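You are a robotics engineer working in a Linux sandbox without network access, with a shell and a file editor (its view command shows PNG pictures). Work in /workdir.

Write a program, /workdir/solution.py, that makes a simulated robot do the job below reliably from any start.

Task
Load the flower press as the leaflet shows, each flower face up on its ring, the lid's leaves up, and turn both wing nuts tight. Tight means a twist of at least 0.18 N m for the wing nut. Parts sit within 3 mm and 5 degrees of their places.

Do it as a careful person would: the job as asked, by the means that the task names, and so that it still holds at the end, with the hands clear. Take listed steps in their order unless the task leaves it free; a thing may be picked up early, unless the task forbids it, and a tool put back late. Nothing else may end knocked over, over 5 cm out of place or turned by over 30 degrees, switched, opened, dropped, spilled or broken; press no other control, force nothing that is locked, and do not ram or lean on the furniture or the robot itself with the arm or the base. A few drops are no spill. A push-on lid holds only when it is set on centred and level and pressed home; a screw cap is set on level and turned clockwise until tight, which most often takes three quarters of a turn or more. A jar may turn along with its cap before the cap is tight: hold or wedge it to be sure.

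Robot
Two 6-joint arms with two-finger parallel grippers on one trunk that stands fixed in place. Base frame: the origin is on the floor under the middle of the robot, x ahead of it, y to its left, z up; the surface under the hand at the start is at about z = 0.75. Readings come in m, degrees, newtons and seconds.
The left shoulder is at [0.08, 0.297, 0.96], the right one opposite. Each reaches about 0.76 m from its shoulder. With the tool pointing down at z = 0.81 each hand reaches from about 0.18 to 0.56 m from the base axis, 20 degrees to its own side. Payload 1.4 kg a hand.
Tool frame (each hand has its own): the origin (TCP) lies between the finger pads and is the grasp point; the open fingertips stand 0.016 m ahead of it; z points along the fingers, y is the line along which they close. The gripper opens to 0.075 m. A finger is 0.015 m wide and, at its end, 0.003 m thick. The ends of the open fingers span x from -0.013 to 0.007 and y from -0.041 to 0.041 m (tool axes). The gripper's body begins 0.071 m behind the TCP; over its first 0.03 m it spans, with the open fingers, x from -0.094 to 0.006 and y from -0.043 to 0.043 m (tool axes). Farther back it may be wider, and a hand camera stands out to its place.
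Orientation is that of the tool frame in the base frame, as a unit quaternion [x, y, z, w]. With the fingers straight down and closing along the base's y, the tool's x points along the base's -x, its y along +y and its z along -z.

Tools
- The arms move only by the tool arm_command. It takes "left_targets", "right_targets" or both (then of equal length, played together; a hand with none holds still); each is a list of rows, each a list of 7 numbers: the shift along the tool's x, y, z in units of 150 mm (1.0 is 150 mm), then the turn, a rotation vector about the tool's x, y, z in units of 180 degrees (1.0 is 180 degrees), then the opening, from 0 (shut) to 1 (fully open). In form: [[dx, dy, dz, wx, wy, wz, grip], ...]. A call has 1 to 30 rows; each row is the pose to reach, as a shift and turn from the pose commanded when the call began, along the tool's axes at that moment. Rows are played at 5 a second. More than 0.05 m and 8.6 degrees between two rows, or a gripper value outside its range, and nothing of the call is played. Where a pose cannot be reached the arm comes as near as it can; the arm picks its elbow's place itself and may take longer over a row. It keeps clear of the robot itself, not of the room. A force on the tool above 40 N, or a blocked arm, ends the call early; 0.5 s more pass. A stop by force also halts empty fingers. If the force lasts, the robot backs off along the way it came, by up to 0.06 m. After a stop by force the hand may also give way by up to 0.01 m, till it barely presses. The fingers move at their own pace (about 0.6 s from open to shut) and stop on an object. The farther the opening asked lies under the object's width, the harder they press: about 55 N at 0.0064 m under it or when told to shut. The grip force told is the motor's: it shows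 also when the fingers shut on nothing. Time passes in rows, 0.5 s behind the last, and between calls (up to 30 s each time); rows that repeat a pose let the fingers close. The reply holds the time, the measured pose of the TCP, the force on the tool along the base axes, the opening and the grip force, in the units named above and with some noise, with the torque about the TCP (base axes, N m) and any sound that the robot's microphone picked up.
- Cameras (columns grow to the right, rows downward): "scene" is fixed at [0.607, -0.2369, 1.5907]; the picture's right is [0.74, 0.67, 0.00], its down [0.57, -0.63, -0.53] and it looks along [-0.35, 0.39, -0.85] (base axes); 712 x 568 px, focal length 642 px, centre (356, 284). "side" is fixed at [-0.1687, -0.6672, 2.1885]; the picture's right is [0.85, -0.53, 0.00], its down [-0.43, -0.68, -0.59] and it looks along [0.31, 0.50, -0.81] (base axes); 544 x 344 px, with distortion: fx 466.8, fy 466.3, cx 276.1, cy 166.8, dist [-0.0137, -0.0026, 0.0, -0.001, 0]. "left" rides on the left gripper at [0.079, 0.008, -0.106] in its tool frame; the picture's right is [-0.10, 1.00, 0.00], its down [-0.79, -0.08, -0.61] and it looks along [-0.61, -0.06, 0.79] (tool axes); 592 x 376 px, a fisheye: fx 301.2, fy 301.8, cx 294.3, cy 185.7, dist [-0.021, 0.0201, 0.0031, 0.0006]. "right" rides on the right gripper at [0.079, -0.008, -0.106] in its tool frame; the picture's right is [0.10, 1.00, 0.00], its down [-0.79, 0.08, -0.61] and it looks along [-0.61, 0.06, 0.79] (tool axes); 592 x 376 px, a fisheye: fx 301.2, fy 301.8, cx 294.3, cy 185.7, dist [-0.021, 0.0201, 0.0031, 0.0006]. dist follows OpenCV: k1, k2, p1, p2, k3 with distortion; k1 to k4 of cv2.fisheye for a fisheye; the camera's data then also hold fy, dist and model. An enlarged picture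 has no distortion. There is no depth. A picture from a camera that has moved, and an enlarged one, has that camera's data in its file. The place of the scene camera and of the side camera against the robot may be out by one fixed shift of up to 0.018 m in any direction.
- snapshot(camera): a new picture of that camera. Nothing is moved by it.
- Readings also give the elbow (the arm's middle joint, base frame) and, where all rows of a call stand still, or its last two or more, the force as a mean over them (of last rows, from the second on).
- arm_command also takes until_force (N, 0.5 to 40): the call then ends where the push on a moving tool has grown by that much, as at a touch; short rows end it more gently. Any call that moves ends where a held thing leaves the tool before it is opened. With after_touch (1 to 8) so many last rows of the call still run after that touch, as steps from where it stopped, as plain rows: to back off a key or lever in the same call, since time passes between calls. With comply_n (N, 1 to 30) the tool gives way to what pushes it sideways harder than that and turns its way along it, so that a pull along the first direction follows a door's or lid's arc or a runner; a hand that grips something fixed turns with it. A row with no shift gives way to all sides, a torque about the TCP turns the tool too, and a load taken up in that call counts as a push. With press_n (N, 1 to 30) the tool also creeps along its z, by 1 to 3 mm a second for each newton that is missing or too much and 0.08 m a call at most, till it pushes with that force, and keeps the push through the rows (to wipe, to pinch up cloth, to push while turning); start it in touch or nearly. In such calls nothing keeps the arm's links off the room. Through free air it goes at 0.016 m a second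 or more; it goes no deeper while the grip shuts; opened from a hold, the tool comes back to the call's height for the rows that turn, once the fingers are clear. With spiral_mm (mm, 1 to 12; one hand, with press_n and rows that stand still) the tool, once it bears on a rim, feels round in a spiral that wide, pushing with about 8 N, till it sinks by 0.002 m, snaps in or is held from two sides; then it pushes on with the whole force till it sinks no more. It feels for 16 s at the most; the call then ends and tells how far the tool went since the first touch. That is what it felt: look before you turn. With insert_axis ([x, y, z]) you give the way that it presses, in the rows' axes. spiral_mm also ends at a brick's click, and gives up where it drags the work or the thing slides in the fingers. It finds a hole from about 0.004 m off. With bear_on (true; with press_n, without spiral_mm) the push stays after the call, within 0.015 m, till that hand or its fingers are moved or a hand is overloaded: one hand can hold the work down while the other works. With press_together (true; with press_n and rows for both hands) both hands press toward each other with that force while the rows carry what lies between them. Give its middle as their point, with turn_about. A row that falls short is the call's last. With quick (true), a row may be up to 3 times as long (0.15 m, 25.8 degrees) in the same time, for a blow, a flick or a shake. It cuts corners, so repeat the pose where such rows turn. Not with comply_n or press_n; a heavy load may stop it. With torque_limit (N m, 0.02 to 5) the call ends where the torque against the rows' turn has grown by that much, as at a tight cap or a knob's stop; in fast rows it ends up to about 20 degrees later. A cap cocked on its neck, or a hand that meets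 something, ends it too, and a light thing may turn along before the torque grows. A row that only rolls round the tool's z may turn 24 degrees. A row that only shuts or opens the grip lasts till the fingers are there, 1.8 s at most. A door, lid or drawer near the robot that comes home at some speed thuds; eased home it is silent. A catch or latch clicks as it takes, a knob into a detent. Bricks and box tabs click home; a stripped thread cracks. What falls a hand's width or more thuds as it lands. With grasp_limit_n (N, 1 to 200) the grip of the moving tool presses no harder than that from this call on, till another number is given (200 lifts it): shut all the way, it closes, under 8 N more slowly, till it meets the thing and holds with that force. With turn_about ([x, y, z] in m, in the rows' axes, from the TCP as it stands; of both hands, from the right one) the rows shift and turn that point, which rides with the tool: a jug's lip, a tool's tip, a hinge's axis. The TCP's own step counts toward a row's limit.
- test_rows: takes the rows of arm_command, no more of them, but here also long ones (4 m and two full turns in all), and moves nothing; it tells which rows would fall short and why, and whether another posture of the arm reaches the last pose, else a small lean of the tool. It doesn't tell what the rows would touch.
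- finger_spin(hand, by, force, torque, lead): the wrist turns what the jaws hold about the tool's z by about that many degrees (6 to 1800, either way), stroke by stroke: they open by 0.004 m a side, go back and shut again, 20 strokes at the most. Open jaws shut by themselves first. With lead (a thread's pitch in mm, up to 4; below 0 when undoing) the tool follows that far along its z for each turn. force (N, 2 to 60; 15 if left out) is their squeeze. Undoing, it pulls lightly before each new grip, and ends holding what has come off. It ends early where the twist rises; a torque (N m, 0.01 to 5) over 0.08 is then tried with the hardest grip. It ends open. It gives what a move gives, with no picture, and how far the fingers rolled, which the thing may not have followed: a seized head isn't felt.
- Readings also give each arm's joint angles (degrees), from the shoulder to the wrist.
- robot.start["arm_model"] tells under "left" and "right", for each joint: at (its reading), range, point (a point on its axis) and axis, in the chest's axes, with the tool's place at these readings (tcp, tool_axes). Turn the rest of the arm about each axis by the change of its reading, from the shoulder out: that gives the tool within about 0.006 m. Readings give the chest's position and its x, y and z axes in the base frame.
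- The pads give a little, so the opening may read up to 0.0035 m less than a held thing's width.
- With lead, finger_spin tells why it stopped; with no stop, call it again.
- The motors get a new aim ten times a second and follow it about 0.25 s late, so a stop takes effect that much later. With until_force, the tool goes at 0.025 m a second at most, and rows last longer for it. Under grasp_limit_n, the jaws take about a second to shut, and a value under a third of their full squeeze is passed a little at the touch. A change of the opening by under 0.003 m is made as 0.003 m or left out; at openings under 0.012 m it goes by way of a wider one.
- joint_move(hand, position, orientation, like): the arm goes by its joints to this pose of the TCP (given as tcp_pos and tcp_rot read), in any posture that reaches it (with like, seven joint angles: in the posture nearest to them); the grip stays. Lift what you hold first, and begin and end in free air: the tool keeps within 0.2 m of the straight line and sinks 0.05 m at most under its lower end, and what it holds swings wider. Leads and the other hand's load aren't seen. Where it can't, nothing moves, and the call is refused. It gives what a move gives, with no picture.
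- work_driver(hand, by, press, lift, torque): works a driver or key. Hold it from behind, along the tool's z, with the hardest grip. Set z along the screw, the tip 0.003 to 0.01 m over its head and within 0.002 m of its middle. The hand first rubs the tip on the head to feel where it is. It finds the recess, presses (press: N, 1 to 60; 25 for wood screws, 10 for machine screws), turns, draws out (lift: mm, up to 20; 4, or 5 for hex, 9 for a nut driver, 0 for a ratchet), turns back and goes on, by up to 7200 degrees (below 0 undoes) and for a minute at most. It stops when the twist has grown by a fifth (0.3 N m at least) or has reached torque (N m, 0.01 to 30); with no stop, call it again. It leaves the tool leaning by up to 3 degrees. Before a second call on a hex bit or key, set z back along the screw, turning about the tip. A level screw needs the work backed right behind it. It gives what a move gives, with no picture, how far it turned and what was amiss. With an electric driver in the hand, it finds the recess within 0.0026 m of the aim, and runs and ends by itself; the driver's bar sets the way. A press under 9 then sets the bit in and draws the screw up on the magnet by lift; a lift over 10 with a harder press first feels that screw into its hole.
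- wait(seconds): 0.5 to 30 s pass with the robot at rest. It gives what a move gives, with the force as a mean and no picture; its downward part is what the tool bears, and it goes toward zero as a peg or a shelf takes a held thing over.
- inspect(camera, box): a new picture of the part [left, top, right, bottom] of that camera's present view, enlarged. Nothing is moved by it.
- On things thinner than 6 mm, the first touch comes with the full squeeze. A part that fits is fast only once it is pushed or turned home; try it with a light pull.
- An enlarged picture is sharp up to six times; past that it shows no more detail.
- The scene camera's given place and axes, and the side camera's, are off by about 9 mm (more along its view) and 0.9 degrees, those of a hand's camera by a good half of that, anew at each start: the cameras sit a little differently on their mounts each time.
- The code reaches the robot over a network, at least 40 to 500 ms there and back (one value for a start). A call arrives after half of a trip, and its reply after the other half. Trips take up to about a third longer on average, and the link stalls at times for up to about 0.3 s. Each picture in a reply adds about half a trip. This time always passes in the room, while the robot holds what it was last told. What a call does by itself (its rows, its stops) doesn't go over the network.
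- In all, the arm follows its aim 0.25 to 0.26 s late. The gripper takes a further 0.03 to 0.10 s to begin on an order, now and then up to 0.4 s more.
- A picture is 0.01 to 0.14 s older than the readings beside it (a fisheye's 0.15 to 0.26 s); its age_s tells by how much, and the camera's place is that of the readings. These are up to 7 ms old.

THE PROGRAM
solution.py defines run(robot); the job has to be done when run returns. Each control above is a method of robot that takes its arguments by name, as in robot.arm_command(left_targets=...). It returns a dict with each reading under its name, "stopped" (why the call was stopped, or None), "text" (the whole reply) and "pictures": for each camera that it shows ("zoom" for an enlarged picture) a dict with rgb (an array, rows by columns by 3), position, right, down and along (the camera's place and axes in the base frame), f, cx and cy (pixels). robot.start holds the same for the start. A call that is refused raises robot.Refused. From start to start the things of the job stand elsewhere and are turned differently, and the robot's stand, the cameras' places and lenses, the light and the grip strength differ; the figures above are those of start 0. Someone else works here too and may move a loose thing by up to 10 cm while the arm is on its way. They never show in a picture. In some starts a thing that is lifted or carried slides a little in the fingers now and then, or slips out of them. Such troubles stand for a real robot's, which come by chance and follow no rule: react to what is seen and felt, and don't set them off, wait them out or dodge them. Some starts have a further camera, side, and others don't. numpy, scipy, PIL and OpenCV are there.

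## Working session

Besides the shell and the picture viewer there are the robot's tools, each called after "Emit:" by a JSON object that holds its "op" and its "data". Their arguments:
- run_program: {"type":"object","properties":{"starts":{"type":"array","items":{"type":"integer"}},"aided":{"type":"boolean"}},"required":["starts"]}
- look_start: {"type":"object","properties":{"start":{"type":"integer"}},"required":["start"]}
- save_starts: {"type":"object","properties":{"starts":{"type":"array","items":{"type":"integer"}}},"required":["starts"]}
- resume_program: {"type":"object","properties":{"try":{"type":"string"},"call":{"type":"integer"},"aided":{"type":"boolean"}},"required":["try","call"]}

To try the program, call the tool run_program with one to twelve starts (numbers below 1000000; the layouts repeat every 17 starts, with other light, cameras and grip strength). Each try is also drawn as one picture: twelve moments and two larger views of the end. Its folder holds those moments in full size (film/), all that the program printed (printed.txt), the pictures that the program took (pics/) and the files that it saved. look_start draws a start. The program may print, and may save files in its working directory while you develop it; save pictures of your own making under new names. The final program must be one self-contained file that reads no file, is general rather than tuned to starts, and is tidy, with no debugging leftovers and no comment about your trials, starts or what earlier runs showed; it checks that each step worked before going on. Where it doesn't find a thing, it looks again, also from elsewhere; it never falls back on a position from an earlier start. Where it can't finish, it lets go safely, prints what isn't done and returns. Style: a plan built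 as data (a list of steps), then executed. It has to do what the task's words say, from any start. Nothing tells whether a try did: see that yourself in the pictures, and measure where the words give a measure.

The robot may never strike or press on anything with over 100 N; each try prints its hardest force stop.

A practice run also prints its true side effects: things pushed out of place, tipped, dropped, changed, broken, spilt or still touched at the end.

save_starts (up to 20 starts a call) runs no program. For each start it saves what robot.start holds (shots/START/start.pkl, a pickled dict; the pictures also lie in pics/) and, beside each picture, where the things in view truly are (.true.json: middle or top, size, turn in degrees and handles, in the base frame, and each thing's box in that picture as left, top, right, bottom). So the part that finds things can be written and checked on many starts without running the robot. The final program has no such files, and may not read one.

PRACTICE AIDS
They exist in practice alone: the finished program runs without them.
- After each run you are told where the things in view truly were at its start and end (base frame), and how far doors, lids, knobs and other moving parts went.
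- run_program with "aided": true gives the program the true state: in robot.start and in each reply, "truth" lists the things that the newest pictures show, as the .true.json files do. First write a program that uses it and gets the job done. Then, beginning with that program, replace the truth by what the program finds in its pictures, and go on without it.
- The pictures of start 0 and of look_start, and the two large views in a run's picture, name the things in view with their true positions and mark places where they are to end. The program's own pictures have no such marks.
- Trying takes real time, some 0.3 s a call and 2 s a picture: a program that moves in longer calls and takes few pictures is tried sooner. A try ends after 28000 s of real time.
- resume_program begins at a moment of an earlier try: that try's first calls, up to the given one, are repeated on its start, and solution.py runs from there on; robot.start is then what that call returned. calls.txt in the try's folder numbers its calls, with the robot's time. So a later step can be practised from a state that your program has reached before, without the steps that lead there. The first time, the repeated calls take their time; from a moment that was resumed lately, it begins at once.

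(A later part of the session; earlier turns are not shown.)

```bash
cd /workdir && ls && wc -l src/*.py && cat src/a_geometry.py src/b_edges.py src/c_arm.py
```

```text
build.sh
dev
mk.sh
pics
rep.sh
runs
shots
solution.py
src
start0
v
  230 src/a_geometry.py
  276 src/b_edges.py
  231 src/c_arm.py
  172 src/d_things.py
  138 src/f_room.py
  289 src/g_sight.py
  112 src/h_hands.py
  189 src/i_steps.py
  143 src/j_nuts.py
  200 src/k_turn.py
   68 src/l_plan.py
 2048 total
"""Loads the flower press as its leaflet shows and turns both wing nuts tight.

The arms' readings are some degrees off, so every picture of a hand camera feeds one filter that
holds the errors of both arms and the poses of the things. Lengths are in m, angles in degrees.
"""
import contextlib
import functools
import itertools
import time

import cv2
import numpy as np
from scipy import ndimage
from scipy.optimize import least_squares
from scipy.spatial.transform import Rotation

MM = 1e-3
UP = np.array([0.0, 0.0, 1.0])


class Setback(Exception):
    """A step did not come off, but may if it is tried again."""


# ------------------------------------------------------------------------------------- geometry

def turn(axis, angle):
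    angle = np.radians(np.asarray(angle, float))
    i, j = (axis + 1) % 3, (axis + 2) % 3
    R = np.zeros(angle.shape + (3, 3))
    R[..., axis, axis] = 1
    R[..., i, i] = R[..., j, j] = np.cos(angle)
    R[..., j, i], R[..., i, j] = np.sin(angle), -np.sin(angle)
    return R


def rx(angle):
    return turn(0, angle)


def ry(angle):
    return turn(1, angle)


def rz(angle):
    return turn(2, angle)


def rot(vector):
    return Rotation.from_rotvec(vector, degrees=True).as_matrix()


def rotvec(R):
    return Rotation.from_matrix(R).as_rotvec(degrees=True)


def vec(x, y, z):
    return np.stack(np.broadcast_arrays(x, y, z), -1).astype(float)


def norm(v):
    return np.linalg.norm(v, axis=-1)


def unit(v):
    return v / (norm(v)[..., None] + 1e-12)


def wrap(angle, period=360):
    return (angle + period / 2) % period - period / 2


def pose(R=np.eye(3), p=(0, 0, 0)):
    p = np.asarray(p, float)
    T = np.zeros(np.broadcast_shapes(R.shape[:-2], p.shape[:-1]) + (4, 4))
    T[..., :3, :3], T[..., :3, 3], T[..., 3, 3] = R, p, 1
    return T


def shift(x=0.0, y=0.0, z=0.0):
    return pose(p=vec(x, y, z))


def inv(T):
    R = np.swapaxes(T[..., :3, :3], -1, -2)
    return pose(R, -(R @ T[..., :3, 3:])[..., 0])


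def apply(T, points):
    moved = np.asarray(points, float) @ np.swapaxes(T[..., :3, :3], -1, -2)
    return moved + (T[..., :3, 3] if np.ndim(points) == 1 else T[..., None, :3, 3])


def twist(v):
    return pose(rot(v[..., 3:]), v[..., :3])


def untwist(T):
    return np.concatenate([T[..., :3, 3], rotvec(T[..., :3, :3])], -1)


def nudged(T, v):
    """T shifted along the world's axes and turned about them, through its own origin."""
    return pose(rot(v[..., 3:]) @ T[..., :3, :3], T[..., :3, 3] + v[..., :3])


def gap(A, B):
    """The nudge that takes A to B."""
    R = B[..., :3, :3] @ np.swapaxes(A[..., :3, :3], -1, -2)
    return np.concatenate([B[..., :3, 3] - A[..., :3, 3], rotvec(R)], -1)


def yaw_of(T):
    return np.degrees(np.arctan2(T[..., 1, 0], T[..., 0, 0]))


def lean_of(T):
    return np.degrees(np.arccos(np.clip(T[..., 2, 2], -1, 1)))


def upright(T):
    return pose(rz(yaw_of(T)), T[:3, 3])


def grid(*axes):
    """Every combination of the values, as one array for each axis."""
    return np.array(list(itertools.product(*axes)), float).T


def on_level(camera, rays, height):
    """Where the camera's rays meet the level plane at this height."""
    rays = rays @ camera[:3, :3].T
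    return camera[:3, 3] + rays * (camera[2, 3] - height) / np.maximum(-rays[..., 2:], 0.02)


DOWN = np.diag([-1.0, 1.0, -1.0])


def hand(p, heading=0.0, tilt=0.0, roll=0.0):
    """A tool pose. The camera looks toward the heading, and a tilt points the fingers that way."""
    return pose(rz(heading) @ DOWN @ ry(-np.asarray(tilt)) @ rx(roll), p)


# ----------------------------------------------------------------------------------- kinematics

SHOULDER, UPPER_ARM, FOREARM, FOREARM_BEND, WRIST_LINK = 0.02, 0.264, 0.2523, 13.76, 0.074
WRIST_TO_TCP = np.array([0.044, 0, 0.1663])
JOINT_RANGE = np.array([[-110, -80, 22, -88, -88, -118], [110, 118, 172, 88, 88, 118]])


def forward(q):
    """The tool's pose against the shoulder."""
    links = np.radians(np.cumsum(q[..., 1:4], -1) - [0, FOREARM_BEND, 0])
    lengths = np.array([UPPER_ARM, FOREARM, WRIST_LINK])
    wrist = vec(SHOULDER + np.sin(links) @ lengths, 0, np.cos(links) @ lengths)
    R = ry(q[..., 1:4].sum(-1) - 180) @ rx(q[..., 4]) @ rz(q[..., 5]) @ DOWN
    return pose(rz(q[..., 0])) @ pose(R, wrist + R @ WRIST_TO_TCP)


def inverse(T):
    """The joint angles, elbow up. Beyond the arm's reach the elbow comes out straight."""
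    wrist = apply(T, -WRIST_TO_TCP)
    swing = np.degrees(np.arctan2(wrist[..., 1], wrist[..., 0]))
    M = rz(-swing) @ T[..., :3, :3] @ DOWN
    pitch = np.arctan2(M[..., 0, 2], M[..., 2, 2])
    r = norm(wrist[..., :2]) - SHOULDER + WRIST_LINK * np.sin(pitch)
    z = wrist[..., 2] + WRIST_LINK * np.cos(pitch)
    cosine = (r * r + z * z - UPPER_ARM ** 2 - FOREARM ** 2) / (2 * UPPER_ARM * FOREARM)
    bend = np.arccos(np.clip(cosine, -1, 1))
    upper = np.arctan2(r, z) - np.arctan2(FOREARM * np.sin(bend),
                                          UPPER_ARM + FOREARM * np.cos(bend))
    elbow = bend + np.radians(FOREARM_BEND)
    rest = [upper, elbow, np.pi + pitch - upper - elbow, np.arcsin(np.clip(-M[..., 1, 2], -1, 1)),
            np.arctan2(M[..., 1, 0], M[..., 1, 1])]
    return np.stack([swing, *np.degrees(rest)], -1)


def droop(q):
    """How far the hand's weight bends the wrist joints beyond their readings."""
    pitch, side = np.radians(q[..., 1:4].sum(-1) - 180), np.radians(q[..., 4])
    bent = np.zeros(q.shape)
    bent[..., 3] = -0.75 * np.sin(pitch) * (0.5 + 0.5 * np.cos(side))
    bent[..., 4] = -0.66 * np.sin(side) * np.cos(pitch)
    return bent


def spread_of(*deviations):
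    return np.diag(np.square(deviations))


class Belief:
    """An extended Kalman filter whose state grows by slots."""

    def __init__(self):
        self.x, self.P = np.zeros(0), np.zeros((0, 0))

    def add(self, mean, spread):
        slot = len(self.x) + np.arange(len(spread))
        self.x, self.P = np.pad(self.x, (0, len(slot))), np.pad(self.P, (0, len(slot)))
        self.reset(slot, mean, spread)
        return slot

    def reset(self, slot, mean, spread):
        self.P[slot], self.P[:, slot] = 0, 0
        self.x[slot], self.P[slot, slot] = mean, np.square(spread)

    def linearise(self, slot, model, x):
        values = model(x[slot] + 1e-6 * np.vstack([np.zeros(len(slot)), np.eye(len(slot))]))
        return values[0], (values[1:] - values[0]).T / 1e-6

    def covariance(self, slot, model):
        J = self.linearise(slot, model, self.x)[1]
        return J @ self.P[np.ix_(slot, slot)] @ J.T

    def update(self, slot, residual, noise, gate=np.inf):
        """Brings the residual toward zero, unless that is too much of a surprise."""
        x = self.x
        for _ in range(3):
            r, J = self.linearise(slot, residual, x)
            r = r - J @ (x - self.x)[slot]
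            cross = self.P[:, slot] @ J.T
            weight = np.linalg.inv(J @ cross[slot] + noise)
            x = self.x - cross @ weight @ r
        self.surprise = r @ weight @ r
        if self.surprise > gate:
            return False
        P = self.P - cross @ weight @ cross.T
        self.x, self.P = x, (P + P.T) / 2
        return True

# ------------------------------------------------------------------------ edge models of things
# A model maps the eye's place to the edge points seen from there: point, tangent, kind, weight.

OUTLINE, MARK, STROKE = 0, 1, 2
STUD = 79.3 * MM
RING = 44.1 * MM
STUD_HEIGHT = 34 * MM


def segment(a, b, count, kind=OUTLINE):
    a, b = np.asarray(a, float), np.asarray(b, float)
    points = a + (b - a) * ((np.arange(count) + 0.5) / count)[:, None]
    return np.column_stack([points, np.tile([*unit(b - a), kind, 1], (count, 1))])


def circle(centre, radius, count, kind=OUTLINE, weight=1.0):
    t = np.arange(count) * 2 * np.pi / count
    return np.column_stack([centre + radius * vec(np.cos(t), np.sin(t), 0),
                            vec(-np.sin(t), np.cos(t), 0), np.tile([kind, weight], (count, 1))])


def slab_edges(eye, top, bottom):
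    """The long edges of a block that has these corners of its top and of its bottom face."""
    signs = np.array([[-1, -1, 1], [1, -1, 1], [1, 1, 1], [-1, 1, 1]])
    sides = []
    for a, b in zip(signs, np.roll(signs, -1, 0)):
        count = int(22 * norm((b - a) * top) / top[0])
        sides.append(segment(a * top, b * top, count))
        if np.cross(b - a, UP) @ (eye - a * bottom) > 0:
            sides.append(segment(a * bottom, b * bottom, count))
    return np.vstack(sides)


def stud_edges(eye, foot_height):
    edges = []
    for foot in vec([-STUD, STUD], 0, foot_height):
        across = 3 * MM * unit(np.cross(UP, eye - foot))
        bare = STUD_HEIGHT - MM - foot_height
        edges += [segment(foot + side, foot + side + UP * bare, int(bare / 0.004) + 1, MARK)
                  for side in (across, -across)]
    return np.vstack(edges)


def leaf_edges():
    edges = [circle(np.zeros(3), 5.4 * MM, 12, MARK)]
    for sx, sy, x in grid((-1, 1), (-1, 1), (11.3, 24.5, 37.7)).T:
        leaf = (vec([0, 8.6, 11.6, 3], [0, 5.6, 15.7, 10.2], 0) + [x, 0, 0]) * [sx, sy, 1] * MM
        edges += [segment(0.8 * a + 0.2 * b, 0.2 * a + 0.8 * b, 1, MARK)
                  for a, b in zip(leaf, np.roll(leaf, -1, 0))]
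    return np.vstack(edges)


HOLES = np.vstack([circle(vec(x, 0, -0.5 * MM), 3.3 * MM, 12, weight=0.5) for x in (-STUD, STUD)])
RINGS = np.vstack([circle(vec(x, 0, 0), 17.8 * MM, 28, STROKE) for x in (-RING, 0, RING)])
LEAVES = leaf_edges()
FINGER = MM * np.array([[6, 23.1, -50], [5.75, 7.36, -11.9], [5.63, 2.66, 14.46],
                        [5.39, 1.72, 15.46], [4.63, 0.2, 15.5], [-5.92, 0.2, 15.3],
                        [-18.4, 0.13, 0.2], [-38.65, 1.5, -22.25]])
FINGERTIP = 15.5 * MM


def finger_edges(width):
    edges = []
    for side in (1, -1):
        line = (FINGER + [0, width / 2, 0]) * [1, side, 1]
        edges += [segment(*piece) for piece in zip(line, line[1:], (14, 12, 3, 3, 8, 8, 10))]
    return np.vstack(edges)


# ------------------------------------------------------------------------------------- pictures

HUES = {"pink": (1.24, -0.21), "yellow": (0.65, 1.98), "purple": (0.95, -0.81)}


def slopes(colours):
    """The products of a picture's slopes along its two axes, summed over the colours."""
    x, y = (cv2.Sobel(colours, -1, *order, scale=1 / 8) for order in ((1, 0), (0, 1)))
    return (x * x).sum(-1), (x * y).sum(-1), (y * y).sum(-1)


class Picture:
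    """An enlarged, and so undistorted, picture of a hand camera."""

    def __init__(self, data):
        self.rgb, self.f = data["rgb"], data["f"]
        self.centre = np.array([data["cx"], data["cy"]]) - 0.5
        axes = np.column_stack([data["right"], data["down"], data["along"]])
        self.told = pose(Rotation.from_matrix(axes).as_matrix(), data["position"])
        log = np.log(cv2.GaussianBlur(self.rgb.astype(np.float32), (0, 0), 0.7) + 12)
        self.colour = np.dstack([log.mean(2), 1.5 * (log[..., 0] - log[..., 1]),
                                 1.5 * (log[..., 1] - log[..., 2])])
        self.hidden = np.zeros(self.rgb.shape[:2], np.uint8)

    def pixel(self, points):
        return self.f * points[..., :2] / np.maximum(points[..., 2:], 1e-3) + self.centre

    def ray(self, pixels):
        offset = (pixels - self.centre) / self.f
        return unit(vec(offset[..., 0], offset[..., 1], 1))

    def sample(self, image, pixels, mode=cv2.INTER_LINEAR):
        flat = np.float32(pixels).reshape(-1, pixels.shape[-2], 2)
        values = cv2.remap(image, flat, None, mode, borderMode=cv2.BORDER_REPLICATE)
        return values.reshape(pixels.shape[:-1] + image.shape[2:])

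    def sees(self, pixels):
        inside = ((pixels >= 3) & (pixels < np.array(self.hidden.shape[::-1]) - 4)).all(-1)
        return inside & (self.sample(self.hidden, pixels, cv2.INTER_NEAREST) == 0)

    def hide(self, points, rim=3):
        """Marks the convex hull of these points (camera frame) as not to be used."""
        hull = cv2.convexHull(np.int32(np.clip(self.pixel(points).round(), -2e4, 2e4)))
        cv2.fillConvexPoly(self.hidden, hull, 1)
        cv2.polylines(self.hidden, [hull], True, 1, 2 * rim)

    def hide_fingers(self, mount, width):
        back = [[-0.06, 0.003, -0.04], [0.006, 0.003, -0.06], [0.006, 0.027, -0.06]]
        for side in (1, -1):
            finger = (np.vstack([FINGER, back]) + [0, width / 2, 0]) * [1, side, 1]
            self.hide(apply(inv(mount), finger))
        self.hide(apply(inv(mount), grid([0.006], (-0.09, 0.09), (-0.053, -0.13)).T))

    def board_mask(self):
        blueness = cv2.blur(-self.colour[..., 1] - self.colour[..., 2], (3, 3))
        blueness[self.hidden > 0] = -1
        typical = np.median(blueness[blueness > min(0.1, np.percentile(blueness, 95))])
        patches, count = ndimage.label(ndimage.binary_opening(blueness > 0.5 * typical - 0.1,
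                                                              iterations=2))
        areas = np.bincount(patches.ravel())
        areas[0] = 0
        return (areas > 0.1 * areas.max())[patches]

    def board_colour(self):
        return np.median(self.colour[self.board_mask()][::7], 0)

    def flattened(self, plane, half_x, half_y, cell):
        """The picture laid on a plane: places in it, colours against the board's, and cover."""
        places = vec(*np.meshgrid(np.arange(-half_x, half_x, cell),
                                  np.arange(-half_y, half_y, cell), indexing="ij"), 0)
        points = apply(plane, places)
        pixels = self.pixel(points)
        colours = self.sample(self.colour, pixels) - self.board_colour
        return places, colours, self.sees(pixels) & (points[..., 2] > 0.02)

    def rosette(self, plane, colour, half_x, half_y, cell):
        """The place on a plane of a ring of petals of this colour, if there is one."""
        places, colours, covered = self.flattened(plane, half_x, half_y, cell)
        unlike = {name: norm((colours[..., 1:] - hue) / [0.45, 0.55]) for name, hue in HUES.items()}
        petal = covered & (unlike[colour] < 1) & (unlike[colour] <= np.min([*unlike.values()], 0))
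        size = int(0.021 / cell)
        radius = cell * np.hypot(*np.mgrid[-size:size + 1, -size:size + 1])

        def share(inner, outer):
            ring = np.float32((radius >= inner) & (radius < outer))
            count, cover = (cv2.filter2D(np.float32(image), -1, ring, borderType=0)
                            for image in (petal, covered))
            return count / np.maximum(cover, 0.4 * ring.sum())

        score = share(0.005, 0.0145) - share(0.0145, 0.02) - 0.3 * share(0, 0.0045)
< truncated lines 416-466 >
...3] / depth
        return scores, poses

    def crossings(self, pixels, normals, kinds, reach):
        """The edges that cross each normal within reach: their offsets and their strengths."""
        steps = np.arange(-reach - 3, reach + 4.0)
        line = pixels[:, None] + normals[:, None] * steps[:, None]
        along = normals[:, None, ::-1] * [-1.5, 1.5]
        profile = sum(self.sample(self.colour, line + k * along) for k in (-1, 0, 1)) / 3
        light = profile[..., 0]
        stroke = 2 * (np.minimum(light[:, :-4], light[:, 4:]) - light[:, 2:-2])
        strength = np.where(kinds[:, None] == STROKE, np.maximum(stroke, 0),
                            norm(profile[:, 3:-1] - profile[:, 1:-3]))
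        a, b, c = strength[:, :-2], strength[:, 1:-1], strength[:, 2:]
        peak = (b >= a) & (b > c) & (b > 0.05)
        offsets = steps[3:-3] + peak * (a - c) / np.minimum(2 * (a - 2 * b + c), -1e-6)
        return offsets, b * peak


class Fit:
    """Draws an edge model onto the edges of a picture, from a guess of its pose in the camera.

    The spread is the covariance of the guess, and the result's information is that of the edges
    alone, both as twists in the thing's own frame.
    """

    def __init__(self, picture, model, guess, spread, reaches, slop=0.4 * MM):
        self.pose, self.match, self.seen, self.information = guess, 0.0, 0.0, np.zeros((6, 6))
        self.marked, prior = 0.0, np.linalg.inv(spread)
        for reach in reaches:
            edges = model(inv(self.pose)[:3, 3])
            points, pixels, normals = picture.project(self.pose, edges)
            shown = picture.sees(pixels) & (points[:, 2] > 0.02)
            if shown.sum() < 12:
                self.match = self.seen = 0.0
                return
            edges, pixels, normals = edges[shown], pixels[shown], normals[shown]
            offsets, strength = picture.crossings(pixels, normals, edges[:, 6], reach)
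            aims = (pixels * normals).sum(1)[:, None] + offsets
            merit = strength / (strength.max(1, keepdims=True) + 1e-9)
            merit = np.minimum(merit * np.minimum(1, strength / 0.15), 0.7)
            for scale in np.geomspace(0.7 * reach, max(0.5, 0.2 * reach), 4):
                points = apply(self.pose, edges[:, :3])
                misses = aims - (picture.pixel(points) * normals).sum(1)[:, None]
                weights = merit / (1 + (misses / scale) ** 2) ** 2
                best = np.arange(len(edges)), weights.argmax(1)
                misses, weights = misses[best], weights[best] * edges[:, 7]
                slope = np.column_stack([normals, -(normals * points[:, :2]).sum(1) / points[:, 2]])
                slope = slope * (picture.f / points[:, 2:]) @ self.pose[:3, :3]
                J = np.column_stack([slope, np.radians(np.cross(edges[:, :3], slope))])
                self.information = (J.T * weights) @ J
                pull = (J.T * weights) @ misses / scale ** 2
                pull += prior @ untwist(inv(self.pose) @ guess)
                step = np.linalg.solve(self.information / scale ** 2 + prior, pull)
                self.pose = self.pose @ twist(step)
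            self.seen = shown.mean()
            hit = (abs(misses) < 2 * scale + slop * picture.f / points[:, 2]) & (merit[best] > 0.15)
            self.match = hit.mean()
            marks = edges[:, 6] != OUTLINE
            self.marked = hit[marks].mean() if marks.sum() > 6 else 1.0

    @property
    def good(self):
        return self.match > 0.62 and self.marked > 0.45 and self.seen > 0.3


# ----------------------------------------------------------------------------------------- arms

FULL_OPENING = 0.075
PLAY = [0.5 * MM] * 3 + [0.13] * 3
FRICTION = np.array([0.15, 0.36, 0.2, 0.2, 0.24, 0.2])
GENTLE, MODERATE, FIRM = 6, 25, 200
WIDE_VIEW, PICTURE_AGE = [90, 0, 500, 250], 0.3
FISHEYE_F, FISHEYE_CENTRE, FISHEYE_SIZE = 301.5, np.array([294, 186]), np.array([592, 376])


def hand_points(opening):
    """Points on the hand and the wrist, in the tool frame."""
    rim = MM * np.array([[6, 25, -55], [6, 8, -12], [6, 3, 15.5], [-6, 3, 15.5], [-20, 4, 0.5],
                         [-50, 8, -34.5], [-100, 12, -52.5], [-40, 25, -55]])
    outer = np.vstack([np.linspace(a, b, int(norm(b - a) / 0.005) + 2)
                       for a, b in zip(rim, np.roll(rim, -1, 0))])
    finger = np.vstack([outer, outer * [1, 0, 1]]) + [0, opening / 2, 0]
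    body = grid(np.linspace(-100, 6, 6), np.linspace(-55, 55, 6), (-55, -110)).T
    camera = grid((45, 92, 104), (-25, 0, 25), (-110, -131))[:, 2:].T
    camera = camera[(camera[:, 0] < 100) | (camera[:, 2] < -120)]
    wrist = grid((-125, -60, 0), (-45, 0, 45), (-150, -195, -240)).T
    return np.vstack([finger, finger * [1, -1, 1], MM * np.vstack([body, camera, wrist])])


def between(A, B, count):
    return nudged(A, np.linspace(0, 1, count)[:, None] * gap(A, B))


def paced(path, stride, swing):
    """Rows along a path that start and end gently, at most this stride and swing apart."""
    steps = gap(path[:-1], path[1:])
    effort = np.maximum(norm(steps[:, :3]) / stride, norm(steps[:, 3:]) / swing) + 1e-9
    count = int(np.ceil(effort.sum() + min(2.0, 0.5 * effort.sum())))
    pace = np.minimum(1, np.minimum(np.arange(1, count + 1), np.arange(count, 0, -1)) / 3)
    at = np.interp(np.cumsum(pace) / pace.sum() * effort.sum(), np.r_[0, np.cumsum(effort)],
                   np.arange(len(path)))
    index = np.minimum(at.astype(int), len(steps) - 1)
    return nudged(path[index], (at - index)[:, None] * steps[index])


class Arm:
    """One arm. Poses given to it and told by it are true ones, as far as the belief knows."""

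    def __init__(self, robot, belief, side):
        self.robot, self.belief, self.side = robot, belief, side
        self.sign = 1 if side == "left" else -1
        axis = robot.start["arm_model"][side]["point"][0]
        self.shoulder = pose(p=np.add(robot.start["chest position"], [axis[0], axis[1], 0]))
        errors = belief.add([0, 0.7, 0.7, 0, 0, 0, 0, 0, 0, 0, -1.3],
                            [0.5, 0.5, 0.5, 4.5, 1.2, 3.5, 0.018, 0.008, 0.006, 0.4, 0.4])
        self.play = belief.add(0, PLAY)
        self.slot = np.r_[errors, self.play]
        along = unit(vec(-0.6091, -0.0597 * self.sign, 0.7908))
        down = unit(np.cross(along, vec(-0.0973 * self.sign, 0.9952, 0)))
        self.told_mount = pose(np.column_stack([np.cross(down, along), down, along]),
                               [0.0796, 0.008 * self.sign, -0.1061])
        self.mount = self.told_mount
        self.reading = self.shoulder @ hand((0.33, 0, -0.06))
        belief.update(self.slot, lambda errors: gap(self.reading, self.true_pose(errors))[..., :3],
                      spread_of(*[2.5 * MM] * 3))
        self.note(robot.start)
        self.command, self.command_weight = self.reading, 1.0
        self.opening, self.shyness, self.stirred = FULL_OPENING, 0.0, False
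        self.held, self.hold, self.held_width = None, None, 0.0
        self.nut, self.astride = None, None

    def note(self, reply):
        turned = Rotation.from_quat(reply[self.side + "_tcp_rot"]).as_matrix()
        self.reading = pose(turned, reply[self.side + "_tcp_pos"])
        self.width = reply[self.side + "_grip_width"]
        self.force = np.array(reply[self.side + "_contact_force"])
        self.torque = np.array(reply[self.side + "_ft_torque"])

    def foot(self, errors):
        return self.shoulder @ twist(np.concatenate([errors[..., 6:11], 0 * errors[..., :1]], -1))

    def true_pose(self, errors):
        q = inverse(inv(self.shoulder) @ self.reading)
        return self.foot(errors) @ forward(q + errors[..., :6] + droop(q)) @ twist(errors[..., 11:])

    @property
    def pose(self):
        return self.true_pose(self.belief.x[self.slot])

    @property
    def camera(self):
        return self.pose @ self.mount

    def joints(self, T):
        """The joint readings at which the tool truly is at T."""
        errors = self.belief.x[self.slot]
        q = inverse(inv(self.foot(errors)) @ T @ inv(twist(errors[11:]))) - errors[:6]
        return q - droop(q)

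    def margins(self, T):
        """How many degrees each joint is from its limit. The true elbow may be the straighter."""
        q = self.joints(T)
        margins = np.minimum(q - JOINT_RANGE[0], JOINT_RANGE[1] - q)
        elbow = inverse(inv(self.shoulder) @ T)[..., 2]
        margins[..., 2] = np.minimum(margins[..., 2], elbow - JOINT_RANGE[0, 2])
        return margins

    def slack(self, T):
        """The least of the margins; below 0, T is out of reach."""
        return self.margins(T).min(-1)

    def blocks(self):
        """Middles and sizes of boxes that hold the hand, in the tool frame."""
        width = self.width / MM
        return MM * np.array([[[-7, 0, -5], [26, 16 + width, 42]],
                              [[-30, 0, -40], [72, 50 + width, 30]],
                              [[-47, 0, -82], [106, 110, 56]], [[52, 0, -120], [104, 50, 34]],
                              [[-62, 0, -190], [125, 90, 160]]])

    def send(self, commands, **options):
        """Plays command poses, as many calls as it takes. Returns why it was stopped, if it was."""
        grip = float(np.clip(self.opening / FULL_OPENING, 0, 1))
        while len(commands):
            rows = untwist(inv(self.command) @ commands[:30])
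            for before, turned in zip(rows[:, 3:], rows[1:, 3:]):
                if norm(turned - before) > 180:
                    turned -= 360 * unit(turned)
            targets = [[*row[:3] / 0.15, *row[3:] / 180, grip] for row in rows]
            reply = self.robot.arm_command(**{self.side + "_targets": np.array(targets).tolist()},
                                           **options)
            self.note(reply)
            self.command, commands = commands[len(rows) - 1], commands[len(rows):]
            short, self.stirred = "out of reach" in reply["text"], True
            if reply["stopped"] or short:
                self.command, self.command_weight = self.reading, 0.3
            if self.held and self.width < 0.4 * self.held_width:
                thing, self.held = self.held, None
                thing.lose(self.pose @ self.hold)
                self.grip(self.held_width)
                raise Setback(f"the {thing.name} has slipped out of the fingers")
            if short:
                self.shyness = min(self.shyness + 0.01, 0.03)
                raise Setback(f"the {self.side} arm has fallen short of a pose")
            if reply["stopped"]:
                return reply["stopped"]
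        return None

    def follow(self, rows, **options):
        """Moves through true poses. Each joint is aimed ahead of its place by its friction."""
        now, aimed = inverse(inv(self.shoulder) @ np.array([self.reading, self.command]))
        lead = np.clip(aimed - now, -2.5 * FRICTION, 2.5 * FRICTION)
        joints, commands = self.joints(rows), []
        for q, step in zip(joints, np.diff(joints, axis=0, prepend=[now])):
            way = np.sign(step)
            lead = lead + way * np.clip(FRICTION - way * lead, 0, 3 * abs(step))
            commands.append(self.shoulder @ forward(q + lead))
        return self.send(np.array(commands), **options)

    def learn(self, T):
        """Corrects the commanded pose, which is never told, by the miss of a free move to T."""
        self.command_weight = min(self.command_weight + 1, 8)
        self.command = nudged(self.command, gap(T, self.pose) / self.command_weight)

    def sweep(self, path):
        """A long move through free air."""
        rows = paced(path, *((0.04, 7.0) if self.held else (0.065, 14.0)))
        stopped = self.follow(np.concatenate([rows, rows[-1:], rows[-1:]]), quick=not self.held)
        if stopped:
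            raise Setback(f"the {self.side} arm was stopped on its way: {stopped}")
        self.learn(path[-1])

    def slide(self, T, stride=0.01, **options):
        """A short straight move."""
        rows = paced(between(self.pose, T, 6), stride, 4.0)
        return self.follow(rows if len(rows) > 4 else between(self.pose, T, 5)[1:], **options)

    def settle(self, T, across=MM, upright=2 * MM):
        """Goes to T, and again while the joints' sticking leaves the tool too far from it."""
        for attempt in range(9):
            miss, bound = gap(self.pose, T), 1 + attempt / 8
            if (norm(miss[:2]) < across * bound and abs(miss[2]) < upright * bound
                    and norm(miss[3:]) < (0.25 + 0.2 * across / MM) * bound):
                break
            self.slide(T, 0.004)
            self.learn(T)

    def stir(self, T, radius):
        """Circles twice round T, so that what is pressed on there finds its way in."""
        share = np.arange(1, 25) / 24
        radii = radius * np.minimum(1, 4 * np.minimum(share, 1 - share))
        self.follow(pose(p=radii[:, None] * rz(720 * share)[:, 0]) @ T)

    def grip(self, opening, force=None):
        self.opening = opening
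        self.send(np.array([self.command] * 2), **({"grasp_limit_n": force} if force else {}))

    def back_off(self):
        """Lets go of what the fingers steady or turn, and draws them back from it."""
        if self.astride:
            self.astride = None
            self.grip(FULL_OPENING)
            self.slide(self.pose @ shift(z=-0.05))

    def picture(self, around=None, radius=None):
        """The wide view, or a closer one of the ball of this radius around a point."""
        box = WIDE_VIEW
        if around is not None:
            point = apply(inv(self.camera), around)
            middle = FISHEYE_CENTRE + FISHEYE_F * np.arccos(unit(point)[2]) * unit(point[:2])
            half = np.clip(FISHEYE_F * np.arctan(radius / norm(point)), 50, 180)
            middle = np.clip(middle, half, FISHEYE_SIZE - half)
            box = np.r_[middle - half, middle + half].astype(int).tolist()
        if self.stirred:
            time.sleep(PICTURE_AGE)
        self.stirred = False
        picture = Picture(self.robot.inspect(camera=self.side, box=box)["pictures"]["zoom"])
        self.reading = picture.told @ inv(self.told_mount)
        self.belief.reset(self.play, 0, PLAY)
        picture.hide_fingers(self.mount, self.width)
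        return picture

    def hide_load(self, picture):
        if self.held:
            picture.hide(apply(inv(self.mount) @ self.hold, self.held.points()), rim=6)

    def find_mount(self, picture):
        """Finds where the camera sits on the hand, from the outline of the fingers."""
        hidden, picture.hidden = picture.hidden, 0 * picture.hidden
        fit = Fit(picture, lambda eye: finger_edges(self.width), inv(self.told_mount),
                  spread_of(*[0.005] * 3, *[0.23] * 3), (30, 20, 12, 8, 5, 3, 2))
        if fit.match > 0.5:
            self.mount = inv(fit.pose)
        picture.hide_fingers(self.mount, self.width)
        return fit.match
```

```bash
cd /workdir && cat src/d_things.py src/f_room.py
```

```text
# --------------------------------------------------------------------------------------- things

TABLE, BOARD_TOP, STAND_TOP, REST_TOP, PEG_TOP = 0.75, 0.759, 0.765, 0.775, 0.779
PETALS = 1.5 * MM
FLAT = np.array([0.03, 0.03, 0.3 * MM, 0.15, 0.15, 20])
SEATED = np.array([0.01, 0.01, 0.3 * MM, 0.7, 0.7, 10])
LEANING = np.array([0.01, 0.01, 0.5 * MM, 3, 3, 10])
PUSHED = np.array([3 * MM, 3 * MM, 0, 0, 0, 2])
ON_STUD = np.array([MM, MM, MM, 1, 1, 5])
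ANY_WAY = np.array([0.03, 0.03, 0.01, 15, 15, 20])


class Thing:
    """A rigid thing. Its frame lies in the middle of its top face, with x along its length."""
    FEET = rise = 0.0

    def __init__(self, belief, name, size, colour=None, marks=np.zeros((0, 8))):
        self.belief, self.name, self.size, self.marks = belief, name, np.array(size), marks
        self.colour, self.height = colour, self.size[2] + self.FEET
        self.slot = belief.add(0, FLAT)
        self.origin, self.last_seen, self.loaded = None, None, False

    def put(self, T, spread):
        self.origin = T
        self.belief.reset(self.slot, 0, spread)

    def lose(self, T=None):
        self.last_seen = self.pose if T is None else T
        self.origin = None

    def loosen(self, spread):
        """Allows for the thing having been pushed a little."""
        self.belief.P[self.slot, self.slot] += np.square(spread)

    @property
    def known(self):
        return self.origin is not None

    @property
    def pose(self):
        return nudged(self.origin, self.belief.x[self.slot])

    @property
    def middle(self):
        return apply(self.pose, self.blocks()[0][0])

    def edges(self, eye):
        outline = slab_edges(eye, self.size * [0.5, 0.5, 0], self.size * [0.5, 0.5, -1])
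        return np.vstack([outline, self.marks])

    def blocks(self):
        """Middles and sizes of the boxes that it is made of."""
        return [(-UP * self.size[2] / 2, self.size)]

    def fits(self, width):
        """Whether fingers that stand this far apart can be holding it."""
        return -0.005 < width - self.size[1] < 0.003

    def points(self):
        return np.vstack([middle + size * grid(np.linspace(-0.5, 0.5, 2 + int(size[0] / 0.012)),
                                               (-0.5, 0, 0.5), (-0.5, 0.5)).T
                          for middle, size in self.blocks()])


class Board(Thing):
    """The project board, x ahead, with the rest and the drying stand that are set on it."""
    REST = vec(0.005, 0.235, REST_TOP - BOARD_TOP), vec(0.27, 0.14, 0.016)
    STAND = vec(0.02, -0.27, 0.006), vec(0.22, 0.07, 0.006)
    PEGS = vec([-0.055, 0.02, 0.095], -0.27, PEG_TOP - BOARD_TOP)

    def blocks(self):
        sunk = UP * 3 * MM
        return [(-UP * self.size[2] / 2 - sunk, self.size)] + [
            (top - UP * size[2] / 2 - sunk, size) for top, size in (self.REST, self.STAND)] + [
            (top - UP * 0.012, vec(0.016, 0.016, 0.014)) for top in self.PEGS]


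class Base(Thing):
    """The base of the press, together with all that has been loaded onto it."""
    FEET = 0.004

    def __init__(self, *arguments):
        super().__init__(*arguments)
        self.cover, self.rise = self, 0.0
        self.filled = set()  # where along it a flower or a nut hides its marks

    def add_plate(self, plate, seat):
        plate.origin, plate.loaded = None, True
        self.rise = seat + plate.size[2]
        self.cover, self.colour, self.filled = plate, plate.colour, set()

    def edges(self, eye):
        outline = slab_edges(eye, vec(*self.cover.size[:2] / 2, self.rise),
                             self.size * [0.5, 0.5, -1])
        marks = self.cover.marks + np.r_[UP * self.rise, np.zeros(5)]
        edges = np.vstack([marks[abs(marks[:, 0]) < 0.07], stud_edges(eye, self.rise)])
        for x in self.filled:
            edges = edges[abs(edges[:, 0] - x) > 0.02]
        return np.vstack([outline, edges])

    def blocks(self):
        return [(UP * (self.rise - self.size[2]) / 2, self.size + UP * self.rise)] + [
            (vec(x, 0, STUD_HEIGHT / 2), vec(0.007, 0.007, STUD_HEIGHT)) for x in (-STUD, STUD)]


class Flower(Thing):
    def __init__(self, belief, colour):
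        super().__init__(belief, f"{colour} flower", (0.03, 0.03, 0.004), colour)


class Nut(Thing):
    """A wing nut. Its frame lies in the middle of its underside, with x along its wings."""
    FOOT, CROWN, BOSS, BORE, HALF_WING = MM * np.array([7.2, 5.8, 9.2, 3.95, 1.25])
    WING = MM * np.array([[5.9, 2.35], [10.97, 4.1], [17.07, 12.3], [16.84, 17.13], [13.57, 19.48],
                          [9.1, 17.12], [5.03, 9.07]])
    TIPS, LYING = 14.3 * MM, 112.0
    MIDDLE = vec(0, 0, 9.8 * MM)

    def __init__(self, belief):
        super().__init__(belief, "wing nut", (0.0341, 0.0144, 0.0195))
        self.tried = []  # the tool poses that have failed to pick it up
        around = np.arange(24) * np.pi / 12
        self.taper = (self.FOOT - self.CROWN) / self.BOSS
        cone = np.column_stack([vec(np.cos(around), np.sin(around), self.taper),
                                np.full(24, self.FOOT)])
        self.solids = [np.vstack([cone, [[0, 0, -1, 0], [0, 0, 1, self.BOSS]]])]
        rims = [circle(0 * UP, self.FOOT, 24), circle(self.BOSS * UP, self.CROWN, 18),
                circle(0 * UP, self.BORE, 10), circle(self.BOSS * UP, self.BORE, 10)]
        outward = unit((np.roll(self.WING, -1, 0) - self.WING)[:, ::-1] * [1, -1])
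        for side in (-1, 1):
            sides = np.column_stack([vec(side * outward[:, 0], 0, outward[:, 1]),
                                     (outward * self.WING).sum(1)])
            self.solids.append(np.vstack([sides, [[0, y, 0, self.HALF_WING] for y in (-1, 1)]]))
            for y in (-self.HALF_WING, self.HALF_WING):
                line = vec(side * self.WING[:, 0], y, self.WING[:, 1])
                rims += [segment(*piece) for piece in zip(line, line[1:], (3, 6, 3, 3, 3, 5))]
        self.rims = np.vstack(rims)

    def edges(self, eye):
        edges = [self.rims]
        cosine = (self.FOOT - self.taper * eye[2]) / (norm(eye[:2]) + 1e-9)
        if abs(cosine) < 1:
            for angle in np.arctan2(eye[1], eye[0]) + np.arccos(cosine) * np.array([-1, 1]):
                out = vec(np.cos(angle), np.sin(angle), 0)
                edges.append(segment(out * self.FOOT, out * self.CROWN + self.BOSS * UP, 5))
        edges = np.vstack(edges)
        for solid in self.solids:
            at_eye = solid[:, :3] @ eye - solid[:, 3] + 0.15 * MM
            at_edge = edges[:, :3] @ solid[:, :3].T - solid[:, 3] + 0.15 * MM
            crossing = at_eye / (at_eye - at_edge + 1e-12)
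            enters = np.where((at_eye > 0) & (at_edge <= 0), crossing, 0).max(1)
            leaves = np.where((at_eye <= 0) & (at_edge > 0), crossing, 1).min(1)
            edges = edges[(enters >= leaves) | ((at_eye > 0) & (at_edge > 0)).any(1)]
        return edges

    def blocks(self):
        return [(self.MIDDLE, vec(0.034, 0.004, 0.018)), (UP * 0.0046, vec(0.012, 0.012, 0.009))]

    def fits(self, width):
        return 0.005 < width < 0.037

    def variants(self, T, turned):
        """Poses that are turned from T about the middle, by up to this angle about each axis."""
        turns = rot(grid(*[np.arange(-turned, turned + 1, 12)] * 3).T)
        return T @ pose(turns, self.MIDDLE) @ pose(p=-self.MIDDLE)

    def resting(self, R, point, floor):
        """Poses in these attitudes, with the middle over the point, that touch the floor."""
        T = pose(R, point - R @ self.MIDDLE)
        return shift(z=floor - apply(T, self.rims[:, :3])[..., 2].min(-1)) @ T


# ---------------------------------------------------------------------- seeing and moving about

SIGHT = vec(-0.2, 0, 0.98)
REACHES = (12, 8, 5, 3, 2)
NEARBY = MM * np.array([[0, 0], [3, 3], [-3, 3], [3, -3], [-3, -3]])
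NUT_REACHES = (16, 12, 8, 6, 4, 3)
GLIMPSED, CONFIRMED, LIKELY, CERTAIN = 0.33, 0.37, 0.5, 0.56
HOVER, STANDING = 0.028, 12
EASE = np.array([20, 20, 30, 12, 20, 12])


class Room:
    """The arms and the things, and how to look at them and move between them."""

    def __init__(self, robot):
        self.robot, self.belief = robot, Belief()
        belief = self.belief
        self.left, self.right = self.arms = [Arm(robot, belief, s) for s in ("left", "right")]
        self.board = Board(belief, "board", (0.34, 0.70, 0.009))
        self.board.put(shift(0.41, 0.05, BOARD_TOP), [0.08, 0.1, 1e-4, 0.02, 0.02, 5])
        self.base = Base(belief, "base", (0.19, 0.0553, 0.012), (0, 0.74, 0.77))
        self.white = Thing(belief, "white pad", (0.186, 0.0538, 0.005), (0.55, 0.36, 0.33),
                           np.vstack([HOLES, RINGS]))
        self.green = Thing(belief, "green pad", (0.186, 0.0538, 0.005), (0.23, 0, 0.47), HOLES)
        self.lid = Thing(belief, "lid", (0.19, 0.0553, 0.012), (0.29, 0.66, 0.72),
                         np.vstack([HOLES, LEAVES]))
        self.plates = [self.lid, self.green, self.white, self.base]
        self.flowers = [Flower(belief, colour) for colour in HUES]
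        self.nuts = [Nut(belief), Nut(belief)]
        self.things = [self.board, *self.plates, *self.flowers, *self.nuts]
        self.leads, self.blanks = [], []

    def other(self, arm):
        return self.right if arm is self.left else self.left

    def obstacles(self, arm, without=()):
        """Boxes that this arm has to keep out of: their poses and their half sizes."""
        x, y = self.board.pose[:2, 3]
        leaflet = pose(ry(25), (x + 0.195, y - 0.03, TABLE)) @ shift(0.05, 0, 0.15)
        boxes = [(shift(x, y, TABLE - 0.103), vec(2, 2, 0.2)), (leaflet, vec(0.1, 0.52, 0.3)),
                 (shift(x + 0.2, y + 0.62, TABLE), vec(0.4, 0.4, 0.34)),
                 (shift(z=0.7), vec(0.25, 1.0, 0.52) + 2 * arm.shyness)]
        for thing in self.things:
            if thing.known and thing not in without and thing is not arm.held:
                boxes += [(thing.pose @ pose(p=middle), size) for middle, size in thing.blocks()]
        other = self.other(arm)
        if other not in without:
            boxes += [(other.pose @ pose(p=middle), size) for middle, size in other.blocks()]
        return np.array([T for T, _ in boxes]), np.array([size for _, size in boxes]) / 2

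    def clearance(self, arm, poses, opening=None, without=(), load=True):
        """The room that is left round the hand at each pose. Its far parts are given more."""
        points = hand_points(arm.opening if opening is None else opening)
        spare = 0.06 * norm(points * [1, 0, 1] - UP * FINGERTIP)
        if load and arm.held:
            points = np.vstack([points, apply(arm.hold, arm.held.points())])
            spare = np.pad(spare, (0, len(points) - len(spare)))
        room = np.full(poses.shape[:-2], np.inf)
        for box, half in zip(*self.obstacles(arm, without)):
            local = abs(apply(inv(box) @ poses, points)) - half
            outside = np.maximum(np.maximum(local[..., 0], local[..., 1]), local[..., 2])
            room = np.minimum(room, (outside - spare).min(-1))
        return room

    def choose(self, arm, stages, cost, margin=0.0, tries=240, **conditions):
        """The cheapest candidate whose pose at every stage is in reach and clear: index and cost."""
        stages = np.stack(np.broadcast_arrays(*stages), 1)
        slack = arm.margins(stages)
        cost = cost + (np.maximum(0, 1 - slack / EASE) ** 2).sum(-1).max(-1)
        order = [i for i in np.argsort(cost) if slack[i].min() > 1.5][:tries]
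        for start in range(0, len(order), 12):
            batch = np.array(order[start:start + 12])
            clear = batch[self.clearance(arm, stages[batch], **conditions).min(1) > margin]
            if len(clear):
                return clear[0], cost[clear[0]]
        return None, np.inf

    @staticmethod
    def leg(arm, A, B):
        """From A to B in a straight line if the arm can, else by its joints."""
        q = np.linspace(arm.joints(A), arm.joints(B), 4 + int(norm(gap(A, B)[:3]) / 0.015
                                                              + norm(gap(A, B)[3:]) / 8))
        errors = arm.belief.x[arm.slot]
        path = arm.foot(errors) @ forward(q + errors[:6] + droop(q)) @ twist(errors[11:])
        straight = pose(path[:, :3, :3], np.linspace(A[:3, 3], B[:3, 3], len(q)))
        smooth = abs(np.diff(arm.joints(straight), axis=0)).max() < 25
        return straight if smooth and arm.slack(straight[1:-1]).min() > 0 else path

    @staticmethod
    def raised(arm, T, height):
        """T at this height or more, drawn in toward the shoulder where that needs it."""
        inward = unit((arm.shoulder[:3, 3] - T[:3, 3]) * [1, 1, 0])
        lifted = pose(T[:3, :3], T[:3, 3] + UP * max(0, height - T[2, 3])
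                      + inward * np.arange(0, 0.1, 0.01)[:, None])
        return lifted[np.argmax(np.minimum(arm.slack(lifted), 2))]

    def travel(self, arm, T):
        """Goes to T by the lowest way that is clear."""
        arm.back_off()
        start = arm.pose
        needed = min(0.008, self.clearance(arm, np.array([start, T])).min() - 0.001)
        routes = [[start, T]]
        for lift in (0, 0.015, 0.03, 0.05, 0.08, 0.12):
            height = max(start[2, 3], T[2, 3]) + lift
            routes.append([start, self.raised(arm, start, height), self.raised(arm, T, height), T])
        routes.append([*routes[-2][:2], hand((0.28, 0.25 * arm.sign, 0.95)), *routes[-2][2:]])
        for route in routes:
            path = np.concatenate([self.leg(arm, *ends) for ends in zip(route, route[1:])])
            if self.clearance(arm, path).min() > needed:
                return arm.sweep(path)
        raise Setback(f"the {arm.side} arm has no clear way")

    def park(self, arm):
        aside = hand((0.24, 0.40 * arm.sign, 0.98))
        if norm(gap(arm.pose, aside)[:3]) > 0.05:
            self.travel(arm, aside)

    def nearer(self, point):
        return self.left if point[1] > 0 else self.right

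    def view(self, arm, point, distance, heading=None, along=-UP):
        """Takes the camera to look at a point from about this far, the hand toward this heading."""
        self.park(self.other(arm))
        headings, tilts, rolls, scales = grid(range(-150, 151, 15), (-25, -12, 0, 12, 25),
                                              (-20, -10, 0, 10, 20), (0.9, 1, 1.15))
        poses = hand(np.zeros(3), headings, tilts, rolls)
        rays = apply(poses, SIGHT)
        poses[:, :3, 3] = point - (scales * distance)[:, None] * rays - apply(poses, arm.mount[:3, 3])
        cost = 10 * (1 - rays @ along) + 2 * abs(scales - 1)
        if heading is None:
            cost += (wrap(headings - yaw_of(arm.pose @ pose(DOWN))) / 150) ** 2
        else:
            cost += (wrap(headings - heading) / 40) ** 2
        best, _ = self.choose(arm, [poses], cost, margin=0.012)
        if best is None:
            raise Setback(f"the {arm.side} hand finds no place to look from")
        self.travel(arm, poses[best])
```

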